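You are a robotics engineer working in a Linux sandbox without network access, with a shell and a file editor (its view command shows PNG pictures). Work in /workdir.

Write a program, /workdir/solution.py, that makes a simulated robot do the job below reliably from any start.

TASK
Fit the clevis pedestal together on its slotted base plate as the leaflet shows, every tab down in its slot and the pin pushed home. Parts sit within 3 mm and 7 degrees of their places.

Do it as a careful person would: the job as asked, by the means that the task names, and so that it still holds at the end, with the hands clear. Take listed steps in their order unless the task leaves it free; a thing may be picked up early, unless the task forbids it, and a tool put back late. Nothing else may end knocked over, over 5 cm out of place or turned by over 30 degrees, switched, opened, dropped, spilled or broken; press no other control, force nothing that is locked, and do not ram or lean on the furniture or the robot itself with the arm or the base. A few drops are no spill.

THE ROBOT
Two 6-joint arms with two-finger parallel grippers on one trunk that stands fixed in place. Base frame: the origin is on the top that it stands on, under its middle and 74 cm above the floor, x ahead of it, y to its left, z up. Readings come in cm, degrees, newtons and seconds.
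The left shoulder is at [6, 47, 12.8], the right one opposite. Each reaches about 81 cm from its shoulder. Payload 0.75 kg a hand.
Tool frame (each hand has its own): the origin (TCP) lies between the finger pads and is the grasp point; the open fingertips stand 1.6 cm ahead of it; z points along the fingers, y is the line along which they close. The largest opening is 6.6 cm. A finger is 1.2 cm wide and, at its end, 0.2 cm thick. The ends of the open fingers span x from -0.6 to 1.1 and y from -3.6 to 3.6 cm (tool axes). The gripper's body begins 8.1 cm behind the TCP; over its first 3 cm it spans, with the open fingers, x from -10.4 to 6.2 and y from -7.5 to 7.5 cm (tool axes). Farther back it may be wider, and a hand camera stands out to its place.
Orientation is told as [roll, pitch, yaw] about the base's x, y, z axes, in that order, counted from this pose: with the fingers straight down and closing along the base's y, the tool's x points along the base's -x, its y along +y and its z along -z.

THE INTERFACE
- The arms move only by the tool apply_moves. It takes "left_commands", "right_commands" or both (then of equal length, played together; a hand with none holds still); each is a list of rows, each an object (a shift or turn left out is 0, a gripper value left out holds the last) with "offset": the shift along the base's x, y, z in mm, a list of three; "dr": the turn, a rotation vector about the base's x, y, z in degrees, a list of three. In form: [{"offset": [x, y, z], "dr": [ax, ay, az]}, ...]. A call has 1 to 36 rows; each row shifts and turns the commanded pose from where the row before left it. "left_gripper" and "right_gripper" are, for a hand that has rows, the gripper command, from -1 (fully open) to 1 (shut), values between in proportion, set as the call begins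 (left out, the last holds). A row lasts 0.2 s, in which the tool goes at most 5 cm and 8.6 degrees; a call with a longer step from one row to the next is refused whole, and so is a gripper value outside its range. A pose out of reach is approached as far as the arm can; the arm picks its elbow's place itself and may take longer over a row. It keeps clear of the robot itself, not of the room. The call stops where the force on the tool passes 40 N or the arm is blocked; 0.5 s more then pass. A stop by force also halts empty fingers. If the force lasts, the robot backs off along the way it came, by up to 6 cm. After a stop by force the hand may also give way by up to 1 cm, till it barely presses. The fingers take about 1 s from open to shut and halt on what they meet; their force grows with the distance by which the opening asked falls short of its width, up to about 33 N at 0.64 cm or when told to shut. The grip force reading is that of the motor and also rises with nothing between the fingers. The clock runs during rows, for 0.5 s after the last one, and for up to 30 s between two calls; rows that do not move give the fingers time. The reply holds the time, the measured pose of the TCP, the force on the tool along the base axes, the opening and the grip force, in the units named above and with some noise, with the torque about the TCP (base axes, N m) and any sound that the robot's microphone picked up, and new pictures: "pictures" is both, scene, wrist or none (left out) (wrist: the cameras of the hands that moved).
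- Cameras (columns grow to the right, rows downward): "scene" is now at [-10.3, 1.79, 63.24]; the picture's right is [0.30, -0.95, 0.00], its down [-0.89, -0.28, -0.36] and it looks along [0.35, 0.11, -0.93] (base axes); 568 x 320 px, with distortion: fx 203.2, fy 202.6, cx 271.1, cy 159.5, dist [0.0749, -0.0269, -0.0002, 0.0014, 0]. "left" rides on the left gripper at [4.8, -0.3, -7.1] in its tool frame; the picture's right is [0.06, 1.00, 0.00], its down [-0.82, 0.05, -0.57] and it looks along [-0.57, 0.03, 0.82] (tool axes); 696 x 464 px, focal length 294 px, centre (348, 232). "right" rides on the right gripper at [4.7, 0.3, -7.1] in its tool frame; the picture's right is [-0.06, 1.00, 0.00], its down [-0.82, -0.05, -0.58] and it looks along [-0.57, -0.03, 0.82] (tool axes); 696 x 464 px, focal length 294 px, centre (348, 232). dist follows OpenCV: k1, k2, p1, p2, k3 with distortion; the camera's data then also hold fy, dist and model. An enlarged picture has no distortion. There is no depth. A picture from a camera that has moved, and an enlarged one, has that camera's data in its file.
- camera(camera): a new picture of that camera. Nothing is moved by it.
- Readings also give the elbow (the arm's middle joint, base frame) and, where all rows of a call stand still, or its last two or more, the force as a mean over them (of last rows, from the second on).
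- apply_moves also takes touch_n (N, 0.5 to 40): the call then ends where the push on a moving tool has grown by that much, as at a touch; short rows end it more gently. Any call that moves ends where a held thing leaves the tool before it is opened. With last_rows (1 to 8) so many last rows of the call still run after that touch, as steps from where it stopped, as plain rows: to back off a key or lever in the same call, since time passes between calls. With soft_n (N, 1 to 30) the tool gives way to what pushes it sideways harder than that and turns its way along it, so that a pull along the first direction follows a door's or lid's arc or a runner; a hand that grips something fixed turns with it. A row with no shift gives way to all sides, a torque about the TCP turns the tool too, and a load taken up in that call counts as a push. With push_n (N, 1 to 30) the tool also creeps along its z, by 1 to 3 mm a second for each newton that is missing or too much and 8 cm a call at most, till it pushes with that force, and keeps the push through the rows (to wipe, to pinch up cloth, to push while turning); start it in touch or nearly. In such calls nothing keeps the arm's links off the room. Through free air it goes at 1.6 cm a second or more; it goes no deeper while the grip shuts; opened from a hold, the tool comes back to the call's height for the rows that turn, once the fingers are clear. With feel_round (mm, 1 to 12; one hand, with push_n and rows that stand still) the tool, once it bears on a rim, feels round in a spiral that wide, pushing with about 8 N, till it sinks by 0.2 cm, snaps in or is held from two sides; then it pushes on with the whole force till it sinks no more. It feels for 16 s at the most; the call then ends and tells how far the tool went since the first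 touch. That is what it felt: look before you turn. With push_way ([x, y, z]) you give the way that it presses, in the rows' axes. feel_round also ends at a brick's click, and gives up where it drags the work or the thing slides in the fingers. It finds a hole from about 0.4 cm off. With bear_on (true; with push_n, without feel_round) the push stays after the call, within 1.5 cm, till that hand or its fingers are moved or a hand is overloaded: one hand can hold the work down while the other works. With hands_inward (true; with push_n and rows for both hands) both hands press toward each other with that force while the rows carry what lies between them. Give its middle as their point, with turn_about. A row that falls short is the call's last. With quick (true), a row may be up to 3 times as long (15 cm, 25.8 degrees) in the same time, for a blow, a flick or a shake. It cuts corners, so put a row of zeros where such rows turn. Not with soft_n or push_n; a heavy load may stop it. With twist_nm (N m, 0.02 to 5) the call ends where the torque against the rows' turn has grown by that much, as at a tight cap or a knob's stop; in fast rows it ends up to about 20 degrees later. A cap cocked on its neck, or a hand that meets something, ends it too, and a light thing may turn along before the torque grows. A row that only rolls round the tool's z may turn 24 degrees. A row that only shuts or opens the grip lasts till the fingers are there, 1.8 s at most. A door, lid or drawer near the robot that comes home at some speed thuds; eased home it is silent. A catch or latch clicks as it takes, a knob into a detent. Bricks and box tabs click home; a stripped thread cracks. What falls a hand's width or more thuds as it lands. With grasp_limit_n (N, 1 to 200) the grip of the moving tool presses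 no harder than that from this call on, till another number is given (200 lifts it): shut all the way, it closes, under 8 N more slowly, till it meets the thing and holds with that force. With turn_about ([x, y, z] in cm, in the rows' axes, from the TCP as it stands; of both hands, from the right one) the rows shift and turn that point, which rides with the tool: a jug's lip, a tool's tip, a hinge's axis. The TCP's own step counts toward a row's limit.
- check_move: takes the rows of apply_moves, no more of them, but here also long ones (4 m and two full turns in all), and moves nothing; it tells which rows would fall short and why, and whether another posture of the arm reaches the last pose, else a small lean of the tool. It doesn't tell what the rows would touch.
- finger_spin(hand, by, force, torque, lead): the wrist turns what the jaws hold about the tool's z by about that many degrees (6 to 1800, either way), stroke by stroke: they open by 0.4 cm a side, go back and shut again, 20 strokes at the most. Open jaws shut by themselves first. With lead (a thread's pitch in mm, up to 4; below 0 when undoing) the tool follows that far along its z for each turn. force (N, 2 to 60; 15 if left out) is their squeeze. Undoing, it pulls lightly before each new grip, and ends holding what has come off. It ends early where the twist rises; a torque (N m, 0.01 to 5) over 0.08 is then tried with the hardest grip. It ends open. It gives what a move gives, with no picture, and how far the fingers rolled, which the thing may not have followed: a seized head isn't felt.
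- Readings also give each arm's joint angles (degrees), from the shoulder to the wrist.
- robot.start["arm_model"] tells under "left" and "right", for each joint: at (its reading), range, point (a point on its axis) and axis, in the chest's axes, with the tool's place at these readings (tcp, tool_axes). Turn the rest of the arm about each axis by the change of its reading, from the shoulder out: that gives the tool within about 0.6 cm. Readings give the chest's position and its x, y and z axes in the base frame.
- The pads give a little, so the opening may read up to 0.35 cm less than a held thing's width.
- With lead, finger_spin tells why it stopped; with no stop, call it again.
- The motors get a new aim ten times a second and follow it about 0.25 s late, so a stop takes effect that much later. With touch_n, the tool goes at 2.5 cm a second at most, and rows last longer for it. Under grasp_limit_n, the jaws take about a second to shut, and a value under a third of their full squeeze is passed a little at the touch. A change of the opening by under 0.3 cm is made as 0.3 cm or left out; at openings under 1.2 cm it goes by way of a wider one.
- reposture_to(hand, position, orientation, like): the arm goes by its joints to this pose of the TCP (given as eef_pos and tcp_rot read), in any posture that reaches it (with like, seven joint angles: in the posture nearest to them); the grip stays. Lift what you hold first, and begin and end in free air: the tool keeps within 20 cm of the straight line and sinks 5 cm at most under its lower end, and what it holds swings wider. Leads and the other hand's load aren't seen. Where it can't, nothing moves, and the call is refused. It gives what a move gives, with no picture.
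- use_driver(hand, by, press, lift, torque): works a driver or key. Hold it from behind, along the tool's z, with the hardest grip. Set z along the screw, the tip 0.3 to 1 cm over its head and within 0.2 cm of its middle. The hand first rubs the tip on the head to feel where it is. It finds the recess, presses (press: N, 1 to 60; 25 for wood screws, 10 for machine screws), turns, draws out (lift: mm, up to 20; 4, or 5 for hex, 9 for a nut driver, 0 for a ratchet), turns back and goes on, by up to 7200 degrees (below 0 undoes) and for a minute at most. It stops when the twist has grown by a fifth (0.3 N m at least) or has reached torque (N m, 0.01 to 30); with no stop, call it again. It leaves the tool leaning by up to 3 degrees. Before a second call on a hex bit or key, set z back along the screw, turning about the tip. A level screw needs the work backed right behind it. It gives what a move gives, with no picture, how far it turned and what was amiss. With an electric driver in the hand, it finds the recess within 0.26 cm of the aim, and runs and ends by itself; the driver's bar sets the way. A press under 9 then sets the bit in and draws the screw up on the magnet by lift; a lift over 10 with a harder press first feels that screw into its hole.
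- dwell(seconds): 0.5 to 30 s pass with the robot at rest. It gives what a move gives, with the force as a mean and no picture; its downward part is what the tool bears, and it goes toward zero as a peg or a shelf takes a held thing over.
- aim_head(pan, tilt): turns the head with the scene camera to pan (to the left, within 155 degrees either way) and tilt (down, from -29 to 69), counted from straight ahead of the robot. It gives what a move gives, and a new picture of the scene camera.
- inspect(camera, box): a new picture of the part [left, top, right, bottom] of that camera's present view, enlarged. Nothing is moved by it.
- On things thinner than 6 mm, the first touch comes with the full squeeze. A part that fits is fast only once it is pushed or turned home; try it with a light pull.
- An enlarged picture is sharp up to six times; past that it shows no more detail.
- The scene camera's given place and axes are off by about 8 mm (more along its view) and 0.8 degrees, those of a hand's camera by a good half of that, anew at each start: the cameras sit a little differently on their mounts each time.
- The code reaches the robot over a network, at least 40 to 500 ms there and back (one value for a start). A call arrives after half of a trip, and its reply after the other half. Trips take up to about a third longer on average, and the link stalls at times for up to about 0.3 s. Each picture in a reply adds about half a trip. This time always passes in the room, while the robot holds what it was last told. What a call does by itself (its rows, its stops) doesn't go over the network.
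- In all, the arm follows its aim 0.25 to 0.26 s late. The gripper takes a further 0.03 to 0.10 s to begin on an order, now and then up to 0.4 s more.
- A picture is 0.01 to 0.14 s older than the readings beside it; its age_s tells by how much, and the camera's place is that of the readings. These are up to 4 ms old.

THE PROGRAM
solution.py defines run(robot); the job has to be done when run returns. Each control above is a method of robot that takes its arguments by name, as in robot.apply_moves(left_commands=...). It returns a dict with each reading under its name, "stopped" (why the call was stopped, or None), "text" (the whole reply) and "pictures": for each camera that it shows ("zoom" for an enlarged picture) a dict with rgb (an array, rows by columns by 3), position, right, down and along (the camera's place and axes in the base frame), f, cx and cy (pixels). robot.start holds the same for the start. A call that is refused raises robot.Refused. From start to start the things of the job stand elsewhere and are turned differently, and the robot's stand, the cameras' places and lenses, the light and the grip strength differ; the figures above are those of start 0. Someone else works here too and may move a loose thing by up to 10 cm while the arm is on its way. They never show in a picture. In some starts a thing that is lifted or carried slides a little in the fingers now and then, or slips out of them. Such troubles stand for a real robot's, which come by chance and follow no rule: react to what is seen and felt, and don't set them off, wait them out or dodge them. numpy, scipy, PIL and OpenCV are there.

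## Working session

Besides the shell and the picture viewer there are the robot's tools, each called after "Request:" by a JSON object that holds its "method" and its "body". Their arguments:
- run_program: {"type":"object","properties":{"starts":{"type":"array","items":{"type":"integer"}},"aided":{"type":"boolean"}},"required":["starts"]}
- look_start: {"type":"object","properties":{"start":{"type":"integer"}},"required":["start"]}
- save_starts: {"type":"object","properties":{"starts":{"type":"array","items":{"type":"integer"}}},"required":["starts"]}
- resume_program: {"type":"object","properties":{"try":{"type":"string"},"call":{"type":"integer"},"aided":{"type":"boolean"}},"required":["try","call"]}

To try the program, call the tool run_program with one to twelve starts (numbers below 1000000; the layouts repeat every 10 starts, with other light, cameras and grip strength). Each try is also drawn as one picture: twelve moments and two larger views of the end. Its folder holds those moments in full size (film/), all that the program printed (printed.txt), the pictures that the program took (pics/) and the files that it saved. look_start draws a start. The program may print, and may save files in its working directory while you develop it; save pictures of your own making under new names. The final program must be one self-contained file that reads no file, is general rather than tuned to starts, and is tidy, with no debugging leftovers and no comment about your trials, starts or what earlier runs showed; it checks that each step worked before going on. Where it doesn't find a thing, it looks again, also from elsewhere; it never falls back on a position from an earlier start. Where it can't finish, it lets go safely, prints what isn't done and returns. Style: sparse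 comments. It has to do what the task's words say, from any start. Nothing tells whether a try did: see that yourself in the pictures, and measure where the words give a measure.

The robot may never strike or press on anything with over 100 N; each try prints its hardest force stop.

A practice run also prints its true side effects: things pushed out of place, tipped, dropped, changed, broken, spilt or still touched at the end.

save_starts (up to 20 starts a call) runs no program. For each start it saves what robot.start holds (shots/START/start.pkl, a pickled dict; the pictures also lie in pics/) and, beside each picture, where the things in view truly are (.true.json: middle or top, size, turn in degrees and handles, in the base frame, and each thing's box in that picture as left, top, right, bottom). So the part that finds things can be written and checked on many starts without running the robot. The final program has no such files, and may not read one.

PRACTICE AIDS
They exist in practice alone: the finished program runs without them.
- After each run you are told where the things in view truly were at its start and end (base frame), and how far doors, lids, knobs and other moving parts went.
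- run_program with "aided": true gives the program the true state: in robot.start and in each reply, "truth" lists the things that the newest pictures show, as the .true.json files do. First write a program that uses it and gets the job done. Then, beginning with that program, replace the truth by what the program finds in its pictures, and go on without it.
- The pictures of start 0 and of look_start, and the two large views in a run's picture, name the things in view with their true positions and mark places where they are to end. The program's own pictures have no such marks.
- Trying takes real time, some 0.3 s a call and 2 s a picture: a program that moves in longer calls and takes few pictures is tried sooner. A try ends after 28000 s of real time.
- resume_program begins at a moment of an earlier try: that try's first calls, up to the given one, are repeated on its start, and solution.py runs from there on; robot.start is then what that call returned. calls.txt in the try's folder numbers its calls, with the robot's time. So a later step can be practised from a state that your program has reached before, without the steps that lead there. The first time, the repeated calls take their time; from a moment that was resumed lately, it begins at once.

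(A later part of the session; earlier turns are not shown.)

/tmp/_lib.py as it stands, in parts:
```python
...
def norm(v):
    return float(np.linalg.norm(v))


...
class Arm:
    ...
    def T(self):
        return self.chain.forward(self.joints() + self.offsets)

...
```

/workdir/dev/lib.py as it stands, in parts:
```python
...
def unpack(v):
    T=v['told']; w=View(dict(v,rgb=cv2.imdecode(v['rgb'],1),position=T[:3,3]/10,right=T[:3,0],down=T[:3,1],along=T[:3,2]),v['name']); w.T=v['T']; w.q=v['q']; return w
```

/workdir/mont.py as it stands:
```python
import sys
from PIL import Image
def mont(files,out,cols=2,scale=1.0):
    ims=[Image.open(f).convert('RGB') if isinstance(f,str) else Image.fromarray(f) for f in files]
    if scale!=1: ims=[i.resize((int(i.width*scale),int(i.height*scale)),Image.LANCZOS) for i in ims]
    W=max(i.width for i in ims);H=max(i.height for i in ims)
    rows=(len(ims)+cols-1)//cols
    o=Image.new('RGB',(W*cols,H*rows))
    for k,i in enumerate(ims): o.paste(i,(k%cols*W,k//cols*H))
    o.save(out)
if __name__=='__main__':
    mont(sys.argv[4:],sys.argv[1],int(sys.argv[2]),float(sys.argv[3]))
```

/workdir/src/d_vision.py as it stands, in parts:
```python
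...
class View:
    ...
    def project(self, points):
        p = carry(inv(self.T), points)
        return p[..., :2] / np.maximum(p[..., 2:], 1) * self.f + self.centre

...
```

```bash
cd /workdir && for s in 30 31 34 35 37; do echo "--- $s"; grep -E "==|TROUBLE|STOP|UNSEATED|retreat|feel" runs/028_start$s/log.txt | cut -c1-150; done
```

```text
--- 30
59 == long web | r tip[ 0.  0. 29.] at[ 140. -179.   57.] z[-0.  0. -1.] face0 | r tip[ 0.  0. 29.] at[195. -13.  51.] z[ 0.  0. -1.] face61 True
149     feel 
153 == long web | r tip[ 0.  0. 29.] at[ 140. -224.   56.] z[-0.  0. -1.] face0 | r tip[ 0.  0. 29.] at[162.   3.  51.] z[ 0.  0. -1.] face62 True
212 == cross web | r tip[ 2.  0. 33.] at[ 138. -269.   60.] z[-0.  0. -1.] face0 | r tip[ 2.  0. 33.] at[156. -47.  55.] z[ 0.  0. -1.] face152 True
275 == cross web | r tip[ 2.  0. 33.] at[ 139. -314.   60.] z[-0.  0. -1.] face0 | r tip[ 2.  0. 33.] at[176.  -8.  55.] z[ 0.  0. -1.] face152 True
337 == cross web | r tip[33.  0. 15.] at[ 176. -359.   42.] z[-0.14  0.   -0.99] face0 | r tip[33.  0. 15.] at[165.  50.  37.] z[ 0.11 -0.06 -0.99] fa
405 == end gusset | l tip[ 5.  0. 12.] at[ 49. 177.  40.] z[ 0.26  0.   -0.97] face0 | l tip[ 5.  0. 12.] at[213.  58.  34.] z[-0.12 -0.23 -0.97] face
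405     retreat right
465 == end gusset | l tip[ 5.  0. 12.] at[ 47. 222.  40.] z[ 0. -0. -1.] face-180 | l tip[ 5.  0. 12.] at[142. -74.  34.] z[ 0.  0. -1.] face-118 True
528 == threaded boss | l tip[0. 0. 4.] at[312.  75.  26.] z[-0. -0. -1.] face-60 | l tip[0. 0. 4.] at[174.  82.  26.] z[ 0.  0. -1.] face-73 True
579 == threaded boss | l tip[0. 0. 4.] at[243. 229.  26.] z[-0. -0. -1.] face-60 | l tip[0. 0. 4.] at[260.  40.  26.] z[ 0.  0. -1.] face2 True
638 == threaded boss | l tip[0. 0. 4.] at[308. 270.  26.] z[-0. -0. -1.] face-38 | l tip[0. 0. 4.] at[ 96. -54.  26.] z[ 0.  0. -1.] face-163 True
699 == threaded boss | l tip[-1.  0.  5.] at[205. 411.  26.] z[ 0.12 -0.04 -0.99] face-15 | l tip[-1.  0.  5.] at[184. -99.  27.] z[ 0.04 -0.12 -0.99]
762 == top plate | l tip[11.  0. -6.] at[145. 202.  31.] z[ 0.  0. -1.] face-90 | l tip[11.  0. -6.] at[171. -18.  69.] z[ 0.  0. -1.] face-118 True
801 == clevis lug | l tip[ 0.  0. 27.] at[ 52. 269.  55.] z[-0.  0. -1.] face-180 | l tip[ 0.  0. 27.] at[186.   4. 105.] z[ 0.  0. -1.] face-28 True
863 == clevis lug | l tip[ 0.  0. 27.] at[ 52. 314.  55.] z[-0. -0. -1.] face-180 | l tip[ 0.  0. 27.] at[174. -19. 105.] z[ 0.  0. -1.] face-28 True
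928 == clevis pin | l tip[-8.  0.  5.] at[144. 312.  33.] z[ 0.   -0.13 -0.99] face-90 | l tip[-8.  0.  5.] at[159. -34.  99.] z[ 0.16 -0.24 -0.96] fa
1024     retreat left
--- 31
69 == long web | r tip[ 0.  0. 29.] at[ 140. -181.   56.] z[-0.  0. -1.] face-0 | r tip[ 0.  0. 29.] at[119. -20.  51.] z[ 0.  0. -1.] face82 True
141 == long web | r tip[ 0.  0. 29.] at[ 141. -226.   57.] z[-0.  0. -1.] face-0 | r tip[ 0.  0. 29.] at[155. -25.  51.] z[ 0.  0. -1.] face82 True
191 == cross web | r tip[ 2.  0. 33.] at[ 139. -271.   60.] z[-0. -0. -1.] face-0 | r tip[ 2.  0. 33.] at[131. -70.  55.] z[ 0.  0. -1.] face-8 True
248 == cross web | r tip[ 2.  0. 33.] at[ 139. -316.   60.] z[-0. -0. -1.] face-0 | r tip[ 2.  0. 33.] at[137. -26.  55.] z[ 0.  0. -1.] face-8 True
307 == cross web | r tip[33.  0. 15.] at[ 178. -362.   41.] z[-0.26  0.   -0.97] face-0 | r tip[33.  0. 15.] at[182.  14.  36.] z[-0.26  0.03 -0.97] f
398 == end gusset | l tip[ 5.  0. 12.] at[ 51. 175.  40.] z[ 0.26  0.   -0.97] face0 | l tip[ 5.  0. 12.] at[147.  49.  34.] z[-0.03 -0.26 -0.97] face
461 == end gusset | l tip[-10.   0.  26.] at[ 81. 220.  47.] z[-0.71 -0.   -0.71] face-0 | l tip[-10.   0.  26.] at[255. -60.  78.] z[ 0.   -0.56 -0.8
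562 == threaded boss | l tip[0. 0. 4.] at[225. 186.  26.] z[-0.  0. -1.] face-60 | l tip[0. 0. 4.] at[194.  43.  26.] z[ 0.  0. -1.] face-128 True
646 == threaded boss | l tip[-1.  0.  5.] at[311. 178.  26.] z[ 0.08 -0.1  -0.99] face-53 | l tip[-1.  0.  5.] at[100.  58.  27.] z[ 0.02 -0.13 -0.99]
692 == threaded boss | l tip[1. 0. 5.] at[259. 262.  26.] z[ 0.18 -0.18 -0.97] face-45 | l tip[1. 0. 5.] at[ 173. -108.   27.] z[ 0.16 -0.21 -0.97] fa
708 TROUBLE the threaded boss is not where it was
743 == threaded boss | l tip[-1.  0.  5.] at[303. 334.  26.] z[ 0.24 -0.1  -0.97] face-23 | l tip[-1.  0.  5.] at[ 174. -109.   27.] z[ 0.16 -0.21 -0.
799 == threaded boss | l tip[-1.  0.  5.] at[202. 394.  25.] z[-0.12  0.05 -0.99] face-23 | l tip[-1.  0.  5.] at[ 83. -94.  26.] z[-0.12 -0.05 -0.99]
920 == top plate | l tip[11.  0.  6.] at[148. 200.  31.] z[ 0. -0. -1.] face-90 | l tip[11.  0.  6.] at[136. -39.  69.] z[-0.  0. -1.] face-98 True
973 == clevis lug | l tip[ 0.  0. 27.] at[ 55. 266.  54.] z[ 0. -0. -1.] face180 | l tip[ 0.  0. 27.] at[142. -14. 105.] z[ 0.  0. -1.] face-8 True
1041 == clevis lug | l tip[ 0.  0. 27.] at[ 55. 311.  55.] z[ 0. -0. -1.] face180 | l tip[ 0.  0. 27.] at[138. -39. 105.] z[ 0.  0. -1.] face-8 True
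1105 == clevis pin | l tip[-8.  0.  5.] at[147. 310.  33.] z[-0.   -0.26 -0.97] face-90 | l tip[-8.  0.  5.] at[130. -57.  99.] z[ 0.21 -0.29 -0.93] f
1229     retreat left
--- 34
67 == long web | r tip[ 0.  0. 29.] at[ 138. -180.   57.] z[-0.  0. -1.] face-0 | r tip[ 0.  0. 29.] at[159.  -2.  51.] z[ 0.  0. -1.] face84 True
151 == long web | r tip[ 0.  0. 29.] at[ 138. -225.   57.] z[-0.  0. -1.] face0 | r tip[ 0.  0. 29.] at[195.  -6.  51.] z[ 0.  0. -1.] face83 True
200 == cross web | r tip[ 2.  0. 33.] at[ 136. -270.   60.] z[-0. -0. -1.] face-0 | r tip[ 2.  0. 33.] at[173. -51.  55.] z[ 0.  0. -1.] face-6 True
258 == cross web | r tip[ 2.  0. 33.] at[ 136. -315.   60.] z[-0.  0. -1.] face-0 | r tip[ 2.  0. 33.] at[178.  -7.  55.] z[ 0.  0. -1.] face-6 True
312 == cross web | r tip[33.  0. 15.] at[ 175. -360.   41.] z[-0.26  0.   -0.96] face-0 | r tip[33.  0. 15.] at[222.  34.  36.] z[-0.26  0.03 -0.97] f
384 == end gusset | l tip[ 5.  0. 12.] at[ 49. 177.  40.] z[ 0.26 -0.   -0.97] face-0 | l tip[ 5.  0. 12.] at[186.  68.  34.] z[-0.03 -0.26 -0.97] fac
474     feel 
479 == end gusset | l tip[ 5.  0. 12.] at[ 48. 222.  40.] z[ 0. -0. -1.] face180 | l tip[ 5.  0. 12.] at[169. -81.  34.] z[ 0.  0. -1.] face-96 True
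517 TROUBLE the end gusset has slid too far in the fingers
530     retreat right
540 TROUBLE no clear way for the left hand
577 == end gusset | l tip[ 3.  0. 13.] at[169. -87.  46.] z[-0.01  0.03 -1.  ] face-96 | l tip[ 3.  0. 13.] at[245. 141.  34.] z[ 0. -0. -1.] face-60 
611 == end gusset | l tip[ 5.  0. 12.] at[246. 138.  33.] z[ 0.   -0.01 -1.  ] face-60 | l tip[ 5.  0. 12.] at[169. -80.  34.] z[ 0.  0. -1.] face-97 
677 == threaded boss | l tip[0. 0. 4.] at[293. 118.  26.] z[-0.  0. -1.] face-60 | l tip[0. 0. 4.] at[140.  77.  26.] z[ 0.  0. -1.] face-67 True
725 == threaded boss | l tip[0. 0. 4.] at[238. 214.  26.] z[-0. -0. -1.] face-60 | l tip[0. 0. 4.] at[233.  66.  26.] z[ 0.  0. -1.] face-127 True
798     feel 
802 == threaded boss | l tip[0. 0. 4.] at[304. 220.  26.] z[-0. -0. -1.] face-52 | l tip[0. 0. 4.] at[120. -79.  26.] z[ 0.  0. -1.] face-97 True
858 == threaded boss | l tip[-1.  0.  5.] at[248. 291.  26.] z[ 0.1  -0.08 -0.99] face-37 | l tip[-1.  0.  5.] at[216. -88.  27.] z[ 0.02 -0.13 -0.99]
904 == top plate | l tip[11.  0.  6.] at[145. 201.  31.] z[ 0.  0. -1.] face-90 | l tip[11.  0.  6.] at[176. -18.  69.] z[-0.  0. -1.] face-97 True
952 == clevis lug | l tip[ 0.  0. 27.] at[ 58. 268.  54.] z[-0.  0. -1.] face-0 | l tip[ 0.  0. 27.] at[181.   8. 105.] z[ 0.  0. -1.] face-7 True
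1002 == clevis lug | l tip[ 0.  0. 27.] at[ 58. 313.  55.] z[ 0.  0. -1.] face-0 | l tip[ 0.  0. 27.] at[179. -17. 105.] z[ 0.  0. -1.] face-7 True
1056 == clevis pin | l tip[-8.  0. -5.] at[145. 312.  33.] z[-0.   -0.26 -0.97] face-90 | l tip[-8.  0. -5.] at[171. -35.  99.] z[ 0.22 -0.29 -0.93] f
1168     retreat left
--- 35
56 == long web | r tip[ 0.  0. 29.] at[ 142. -182.   57.] z[-0.  0. -1.] face0 | r tip[ 0.  0. 29.] at[135.  20.  51.] z[ 0.  0. -1.] face83 True
117 == long web | r tip[ 0.  0. 29.] at[ 142. -227.   57.] z[-0.  0. -1.] face0 | r tip[ 0.  0. 29.] at[169.  15.  51.] z[ 0.  0. -1.] face83 True
158 == cross web | r tip[ 2.  0. 33.] at[ 140. -272.   60.] z[-0. -0. -1.] face0 | r tip[ 2.  0. 33.] at[146. -30.  55.] z[ 0.  0. -1.] face-7 True
230 == cross web | r tip[ 2.  0. 33.] at[ 141. -317.   60.] z[-0.01  0.   -1.  ] face0 | r tip[ 2.  0. 33.] at[152.  15.  55.] z[ 0.  0. -1.] face-7 T
301 == cross web | r tip[33.  0. 15.] at[ 180. -362.   41.] z[-0.26  0.   -0.96] face0 | r tip[33.  0. 15.] at[117.  65.  36.] z[ 0.26 -0.03 -0.97] fa
358 == end gusset | l tip[ 5.  0. 12.] at[ 50. 175.  40.] z[ 0.26  0.   -0.97] face0 | l tip[ 5.  0. 12.] at[161.  90.  34.] z[-0.03 -0.26 -0.97] face
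358     retreat right
411 == end gusset | l tip[ 5.  0. 12.] at[ 49. 220.  40.] z[-0.  0. -1.] face-179 | l tip[ 5.  0. 12.] at[143. -61.  34.] z[ 0.  0. -1.] face-97 True
445 TROUBLE the end gusset has slid too far in the fingers
469 == end gusset | l tip[ 3. -0. 12.] at[142. -71.  53.] z[-0.  0. -1.] face-97 | l tip[ 3. -0. 12.] at[260. 156.  33.] z[ 0.   -0.01 -1.  ] face-60 
494 == end gusset | l tip[ 5.  0. 12.] at[261. 155.  33.] z[ 0.  0. -1.] face-60 | l tip[ 5.  0. 12.] at[143. -60.  34.] z[ 0.  0. -1.] face-97 True
538 == threaded boss | l tip[0. 0. 4.] at[271.  87.  26.] z[-0. -0. -1.] face-67 | l tip[0. 0. 4.] at[115.  96.  26.] z[ 0.  0. -1.] face-67 True
591 == threaded boss | l tip[0. 0. 4.] at[228. 236.  26.] z[-0. -0. -1.] face-60 | l tip[0. 0. 4.] at[207.  84.  26.] z[ 0.  0. -1.] face-127 True
628 == threaded boss | l tip[-1.  0.  5.] at[293. 227.  26.] z[ 0.08 -0.1  -0.99] face-53 | l tip[-1.  0.  5.] at[189. -70.  27.] z[ 0.02 -0.13 -0.99]
680 == threaded boss | l tip[-1.  0.  5.] at[225. 307.  26.] z[ 0.1  -0.08 -0.99] face-37 | l tip[-1.  0.  5.] at[ 93. -58.  27.] z[-0.1  -0.08 -0.99]
726 == top plate | l tip[11.  0.  6.] at[128. 205.  31.] z[ 0.  0. -1.] face-89 | l tip[11.  0.  6.] at[149.   1.  69.] z[-0.  0. -1.] face-97 True
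765 == clevis lug | l tip[ 0.  0. 27.] at[ 53. 266.  54.] z[ 0. -0. -1.] face-180 | l tip[ 0.  0. 27.] at[156.  27. 105.] z[ 0.  0. -1.] face-7 True
805 == clevis lug | l tip[ 0.  0. 27.] at[ 53. 311.  55.] z[ 0.  0. -1.] face180 | l tip[ 0.  0. 27.] at[153.   2. 105.] z[ 0.  0. -1.] face-7 True
862 == clevis pin | l tip[-8.  0.  5.] at[145. 309.  33.] z[ 0.   -0.13 -0.99] face-90 | l tip[-8.  0.  5.] at[145. -17.  99.] z[ 0.24 -0.16 -0.96] fa
950     retreat left
--- 37
54 == long web | r tip[ 0.  0. 29.] at[ 137. -178.   57.] z[-0.    0.01 -1.  ] face0 | r tip[ 0.  0. 29.] at[177.  -9.  51.] z[ 0.  0. -1.] face75 Tru
110 == long web | r tip[ 0.  0. 29.] at[ 137. -223.   56.] z[-0.  0. -1.] face0 | r tip[ 0.  0. 29.] at[142.   2.  51.] z[ 0.  0. -1.] face75 True
157 == cross web | r tip[ 2.  0. 33.] at[ 135. -268.   60.] z[-0.  0. -1.] face0 | r tip[ 2.  0. 33.] at[146. -49.  55.] z[ 0.  0. -1.] face165 True
214 == cross web | r tip[ 2.  0. 33.] at[ 135. -312.   60.] z[-0.  0. -1.] face0 | r tip[ 2.  0. 33.] at[158.  -5.  55.] z[ 0.  0. -1.] face165 True
276 == cross web | r tip[33.  0. 15.] at[ 173. -357.   42.] z[-0.13  0.   -0.99] face0 | r tip[33.  0. 15.] at[134.  48.  37.] z[ 0.13 -0.03 -0.99] fa
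336 == end gusset | l tip[ 5.  0. 12.] at[ 47. 179.  40.] z[ 0.26 -0.   -0.97] face0 | l tip[ 5.  0. 12.] at[178.  67.  34.] z[-0.07 -0.25 -0.97] face
336     retreat right
391 == end gusset | l tip[ 5.  0. 12.] at[ 45. 224.  40.] z[ 0. -0. -1.] face180 | l tip[ 5.  0. 12.] at[139. -79.  34.] z[ 0.  0. -1.] face-105 True
454 == threaded boss | l tip[0. 0. 4.] at[299. 124.  26.] z[-0.  0. -1.] face-52 | l tip[0. 0. 4.] at[135.  79.  26.] z[ 0.  0. -1.] face-75 True
494 == threaded boss | l tip[0. 0. 4.] at[308. 175.  26.] z[-0.  0. -1.] face-53 | l tip[0. 0. 4.] at[224.  54.  26.] z[ 0.  0. -1.] face-135 True
537 == threaded boss | l tip[-1.  0.  5.] at[229. 266.  26.] z[ 0.08 -0.1  -0.99] face-53 | l tip[-1.  0.  5.] at[ 92. -69.  27.] z[-0.11 -0.06 -0.99]
597 == threaded boss | l tip[-1.  0.  5.] at[307. 236.  26.] z[ 0.1  -0.08 -0.99] face-37 | l tip[-1.  0.  5.] at[186. -95.  27.] z[ 0.03 -0.13 -0.99]
661 == top plate | l tip[11.  0.  6.] at[141. 208.  31.] z[ 0.  0. -1.] face-90 | l tip[11.  0.  6.] at[156. -19.  69.] z[-0.  0. -1.] face-105 True
716 == clevis lug | l tip[ 0.  0. 27.] at[ 50. 270.  55.] z[ 0.  0. -1.] face-180 | l tip[ 0.  0. 27.] at[166.   7. 105.] z[ 0.  0. -1.] face-15 True
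765 == clevis lug | l tip[ 0.  0. 27.] at[ 50. 315.  55.] z[ 0. -0. -1.] face-179 | l tip[ 0.  0. 27.] at[160. -19. 105.] z[ 0.  0. -1.] face-15 True
834 == clevis pin | l tip[-8.  0. -5.] at[142. 314.  33.] z[ 0.   -0.26 -0.97] face-90 | l tip[-8.  0. -5.] at[153. -36.  99.] z[-0.07 -0.25 -0.97] fa
918     retreat left
```

```bash
cd /workdir && cat dev/lib.py; ls runs/028_start1[347]/pan*; cat > dev/t_show.py <<'EOF'
exec(open('/workdir/dev/lib.py').read())
import sys, pickle
for f in sys.argv[2:]:
    d = pickle.load(open(f, 'rb'))
    print(f, len(d['views']), [(n, T[:3,3].round()) for n, T in d['lost']])
    for t in d['truth'] or []:
        if d['lost'] and t['name'] == d['lost'][0][0]: print('   ', t)
EOF
python dev/t_show.py x runs/028_start32/pan0152.pkl runs/028_start33/pan0147.pkl runs/028_start36/pan0217.pkl runs/028_start38/pan0518.pkl
```

```text
import glob
_src=''.join(open(f).read() for f in sorted(glob.glob('/workdir/src/[a-y]*.py'))+['/workdir/dev/dbg.py'])
open('/tmp/_lib.py','w').write(_src)
exec(compile(_src,'/tmp/_lib.py','exec'))
import sys,pickle,time,json
sys.path.insert(0,'/workdir')
from mont import mont
np.set_printoptions(suppress=True,precision=2,linewidth=200)
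def draw(view,bodies,others=(),s=2,crop=None,gamma=0.75):
    im=cv2.resize((255*(view.rgb/255.)**gamma).astype(np.uint8),None,fx=s,fy=s,interpolation=cv2.INTER_CUBIC); allp=[]
    for k,b in enumerate(bodies):
        t=Trace(view,[b],[o for o in list(bodies)+list(others) if o is not b],limit=5000)
        for p in view.project(t.points):
            q=(p+.5)*s-.5; allp.append(q); cv2.circle(im,tuple((q*16).round().astype(int)),14,[(255,0,0),(255,255,0),(0,255,255),(255,0,255)][k%4],-1,cv2.LINE_AA,4)
    if crop and allp:
        a=np.maximum(np.min(allp,0)-crop,0).astype(int);b=(np.max(allp,0)+crop).astype(int); im=im[a[1]:b[1],a[0]:b[0]]
    return np.ascontiguousarray(im)
def pan(s,run='014'):
    d=pickle.load(open(f'/workdir/runs/{run}_start{s}/pan.pkl','rb')); T=d['T']
    return View(dict(d,position=T[:3,3]/10,right=T[:3,0],down=T[:3,1],along=T[:3,2]),'scene'),d
KINDS={k.name:k for k in STEPS}; KINDS['slotted base plate']=PLINTH; SHAPES={n:k.shape for n,k in KINDS.items()}
def true_bodies(truth):
    out=[]
    for t in truth:
        if t['name'] not in SHAPES: continue
        sh=SHAPES[t['name']]; c=(sh.rows[:,:3].min(0)+sh.rows[:,:3].max(0))/2
        out.append(Part(KINDS[t['name']],level(*np.array(t['centre'])*10,t['yaw']*DEG)@pose(-c)))
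    return out
class Fake:
    class Refused(Exception): pass
    def __init__(s): s.start=pickle.load(open('/workdir/shots/0/start.pkl','rb'))
    def check_move(s,**k): return {'text':''}
def jobat(run,clock):
    f=max(f for f in glob.glob(f'/workdir/runs/{run}/job_*.z') if float(f.split('_')[-2])<=clock)
    return load_job(open(f,'rb').read(),Fake())
def unpack(v):
    T=v['told']; w=View(dict(v,rgb=cv2.imdecode(v['rgb'],1),position=T[:3,3]/10,right=T[:3,0],down=T[:3,1],along=T[:3,2]),v['name']); w.T=v['T']; w.q=v['q']; return w
runs/028_start13/pan0054.pkl
runs/028_start13/pan0125.pkl
runs/028_start13/pan0168.pkl
runs/028_start13/pan0207.pkl
runs/028_start13/pan0246.pkl
runs/028_start13/pan0329.pkl
runs/028_start13/pan0386.pkl
runs/028_start13/pan0435.pkl
runs/028_start13/pan0485.pkl
runs/028_start13/pan0523.pkl
runs/028_start13/pan0571.pkl
runs/028_start13/pan0616.pkl
runs/028_start13/pan0676.pkl
runs/028_start13/pan0731.pkl
runs/028_start14/pan0056.pkl
runs/028_start14/pan0403.pkl
runs/028_start14/pan0456.pkl
runs/028_start14/pan0497.pkl
runs/028_start14/pan0544.pkl
runs/028_start14/pan0589.pkl
runs/028_start14/pan0641.pkl
runs/028_start17/pan0067.pkl
runs/028_start17/pan0256.pkl
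runs/028_start17/pan0377.pkl
runs/028_start17/pan0457.pkl
runs/028_start17/pan0508.pkl
runs/028_start17/pan0557.pkl
runs/028_start17/pan0606.pkl
runs/028_start17/pan0702.pkl
runs/028_start17/pan0775.pkl
runs/028_start32/pan0152.pkl 4 [('long web', array([ 135., -134.,   41.]))]
    {'name': 'long web', 'centre': [14.1, -16.2, 2.1], 'size': [12.0, 0.5, 6.1], 'yaw': -146.0, 'tilt': 101, 'foot_top_z': [0.5, 3.7]}
    {'name': 'long web', 'centre': [14.0, -22.7, 3.7], 'size': [12.0, 0.5, 6.1], 'yaw': -180.0, 'tilt': 5, 'foot_top_z': [0.6, 6.7]}
runs/028_start33/pan0147.pkl 3 [('long web', array([128.,  -2.,  50.]))]
    {'name': 'long web', 'centre': [15.8, -4.9, 0.9], 'size': [12.0, 0.5, 6.1], 'yaw': -114.0, 'tilt': 90, 'foot_top_z': [0.6, 1.1]}
    {'name': 'long web', 'centre': [14.0, -22.5, 3.7], 'size': [12.0, 0.5, 6.1], 'yaw': -180.0, 'tilt': 0, 'foot_top_z': [0.6, 6.7]}
runs/028_start36/pan0217.pkl 3 [('long web', array([187., -26.,  49.]))]
    {'name': 'long web', 'centre': [14.1, -2.3, 3.1], 'size': [12.0, 0.5, 6.1], 'yaw': -84.0, 'tilt': 7, 'foot_top_z': [0.1, 6.2]}
    {'name': 'long web', 'centre': [18.1, -5.0, 0.9], 'size': [12.0, 0.5, 6.1], 'yaw': -84.0, 'tilt': 90, 'foot_top_z': [0.6, 1.1]}
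runs/028_start38/pan0518.pkl 3 [('end gusset', array([173.,  51.,  41.]))]
    {'name': 'end gusset', 'centre': [17.2, 4.5, 3.0], 'size': [4.0, 0.5, 4.9], 'yaw': 89.0, 'tilt': 14, 'foot_top_z': [0.1, 5.9]}
    {'name': 'end gusset', 'centre': [6.0, 22.2, 3.1], 'size': [4.0, 0.5, 4.9], 'yaw': -180.0, 'tilt': 0, 'foot_top_z': [0.6, 5.6]}
```

```bash
cd /workdir && cat > dev/t_show.py <<'EOF'
exec(open('/workdir/dev/lib.py').read())
rows=[]
for f in sys.argv[2:]:
    d = pickle.load(open(f, 'rb'))
    if not d['lost']: continue
    name,T=d['lost'][0]
    ts=[t for t in d['truth'] if t['name']==name]
    t=min(ts,key=lambda t:norm(np.array(t['centre'])*10-T[:3,3])) if ts else None
    c=np.array(t['centre'])*10 if t else T[:3,3]
    print(f,name,T[:3,3].round(),t and (t['centre'],t['yaw'],t['tilt']))
    ims=[]
    for v in d['views'][:4]:
        v=unpack(v); p=v.project(c); s=v.f/norm(c-v.eye); k=330/(190*s)
        M=np.array([[k,0,165-k*p[0]],[0,k,150-k*p[1]]])
        im=cv2.warpAffine((255*(v.rgb/255.)**.75).astype(np.uint8),M,(330,300),flags=cv2.INTER_CUBIC)
        ims.append(im if v.name=='scene' else im[::-1,::-1])
    while len(ims)<4: ims.append(ims[0]*0)
    rows.append(np.hstack(ims))
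cv2.imwrite(sys.argv[1],np.vstack(rows)[...,::-1])
EOF
python dev/t_show.py pics/nat_drops.png runs/028_start32/pan0152.pkl runs/028_start33/pan0147.pkl runs/028_start36/pan0217.pkl runs/028_start38/pan0518.pkl
```

```text
runs/028_start32/pan0152.pkl long web [ 135. -134.   41.] ([14.1, -16.2, 2.1], -146.0, 101)
runs/028_start33/pan0147.pkl long web [128.  -2.  50.] ([15.8, -4.9, 0.9], -114.0, 90)
runs/028_start36/pan0217.pkl long web [187. -26.  49.] ([18.1, -5.0, 0.9], -84.0, 90)
runs/028_start38/pan0518.pkl end gusset [173.  51.  41.] ([17.2, 4.5, 3.0], 89.0, 14)
```

View /workdir/pics/nat_drops.png

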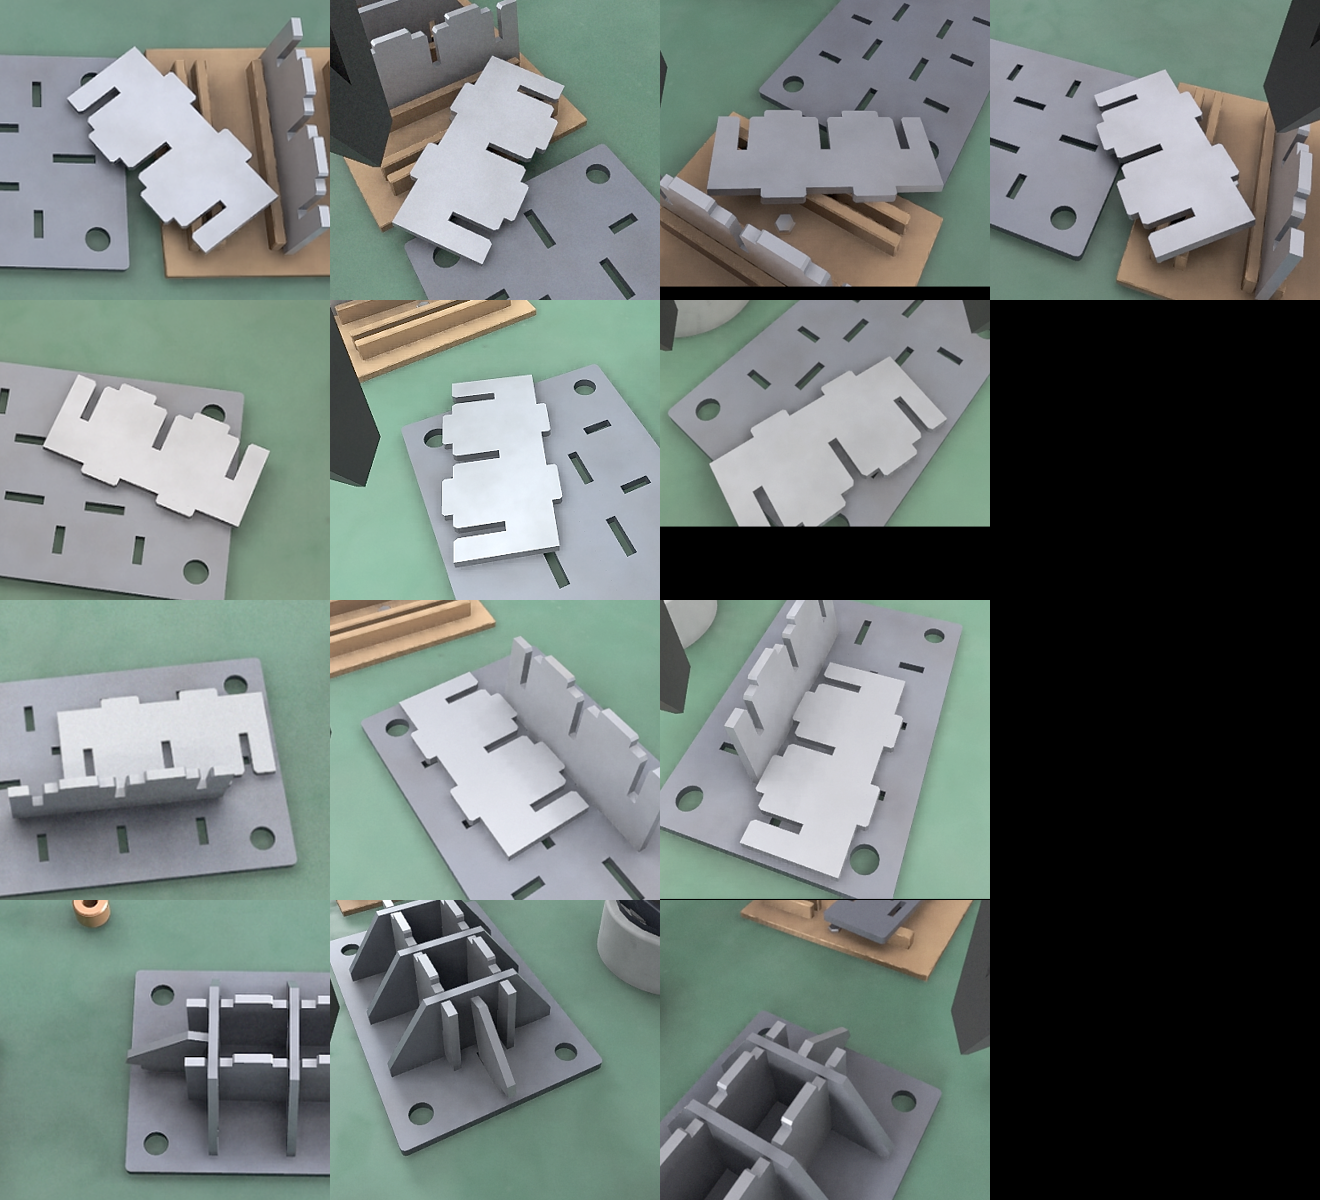

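```bash
cd /workdir && sed -i 's/d\[.views.\]\[:4\]/d["views"][:NV]/; s/len(ims)<4/len(ims)<NV/; s/^rows=\[\]/rows=[];NV=2/; s/^cv2.imwrite.*/while len(rows)%3: rows.append(rows[0]*0)\ncv2.imwrite(sys.argv[1],np.vstack([np.hstack(rows[i:i+3]) for i in range(0,len(rows),3)])[...,::-1])/' dev/t_show.py && python dev/t_show.py pics/forced1.png runs/028_start13/pan*.pkl && python dev/t_show.py pics/forced2.png runs/028_start1[47]/pan*.pkl
```

```text
runs/028_start13/pan0125.pkl long web [128.  -1.  48.] ([12.7, -1.4, 3.7], -101.0, 0)
runs/028_start13/pan0168.pkl long web [ 138. -174.   51.] ([13.7, -17.7, 5.1], -163.0, 0)
runs/028_start13/pan0207.pkl cross web [ 142. -267.   41.] ([15.2, -24.6, 2.3], -180.0, 90)
runs/028_start13/pan0246.pkl cross web [ 141. -310.   41.] ([13.8, -31.5, 3.4], 180.0, 0)
runs/028_start13/pan0329.pkl end gusset [153.  72.  32.] ([15.4, 6.8, 2.5], 82.0, 0)
runs/028_start13/pan0386.pkl end gusset [146.  86.  51.] ([14.7, 8.0, 3.1], 89.0, 0)
runs/028_start13/pan0435.pkl threaded boss [186. 125.  29.] ([18.8, 11.8, 1.0], 83.0, 0)
runs/028_start13/pan0485.pkl threaded boss [106.  90.  33.] ([7.7, 12.7, 1.0], -6.0, 180)
runs/028_start13/pan0523.pkl threaded boss [282. 266.  30.] ([28.6, 25.9, 1.0], 111.0, 0)
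runs/028_start13/pan0571.pkl top plate [143.  28.  74.] ([13.4, 1.3, 3.6], 81.0, 24)
runs/028_start13/pan0616.pkl clevis lug [ 72. 234.  51.] ([7.4, 22.9, 4.6], -150.0, 0)
runs/028_start13/pan0676.pkl clevis lug [145.  24.  79.] ([10.5, -3.3, 1.9], -50.0, 112)
runs/028_start13/pan0731.pkl clevis pin [135.  85.  74.] ([13.3, 6.7, 1.9], 83.0, 11)
runs/028_start14/pan0403.pkl threaded boss [295. 122.  39.] ([31.1, 13.7, 1.1], 139.0, 90)
runs/028_start14/pan0456.pkl threaded boss [139.  77.  49.] ([14.2, 7.6, 1.1], 116.0, 0)
runs/028_start14/pan0497.pkl top plate [147. 216.  85.] ([15.0, 21.6, 2.1], 90.0, 0)
runs/028_start14/pan0544.pkl clevis lug [ 56. 269.  65.] ([5.9, 26.8, 3.2], 180.0, 0)
runs/028_start14/pan0589.pkl clevis lug [ 88. 242.  74.] ([5.6, 26.8, 3.2], 180.0, 0)
runs/028_start14/pan0641.pkl clevis pin [161. -38.  89.] ([17.7, -2.3, 6.6], 79.0, 12)
runs/028_start17/pan0256.pkl cross web [ 134. -264.   83.] ([13.9, -29.1, 3.5], 180.0, 57)
runs/028_start17/pan0377.pkl end gusset [ 69. 168.  86.] ([6.0, 22.2, 3.1], 180.0, 0)
runs/028_start17/pan0457.pkl end gusset [177.  64.  32.] ([17.3, 1.8, 2.6], -103.0, 90)
runs/028_start17/pan0508.pkl threaded boss [298. 130.  28.] ([30.7, 12.5, 1.0], 82.0, 0)
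runs/028_start17/pan0557.pkl threaded boss [238. 143.  26.] ([24.6, 13.8, 1.0], 91.0, 0)
runs/028_start17/pan0606.pkl threaded boss [225. 271.  34.] ([23.5, 26.5, 1.0], 69.0, 0)
runs/028_start17/pan0702.pkl clevis lug [ 98. 168.  81.] ([10.5, 16.2, 3.2], -113.0, 0)
runs/028_start17/pan0775.pkl clevis pin [134.  79.  85.] ([13.9, 10.0, 1.3], 82.0, 34)
```

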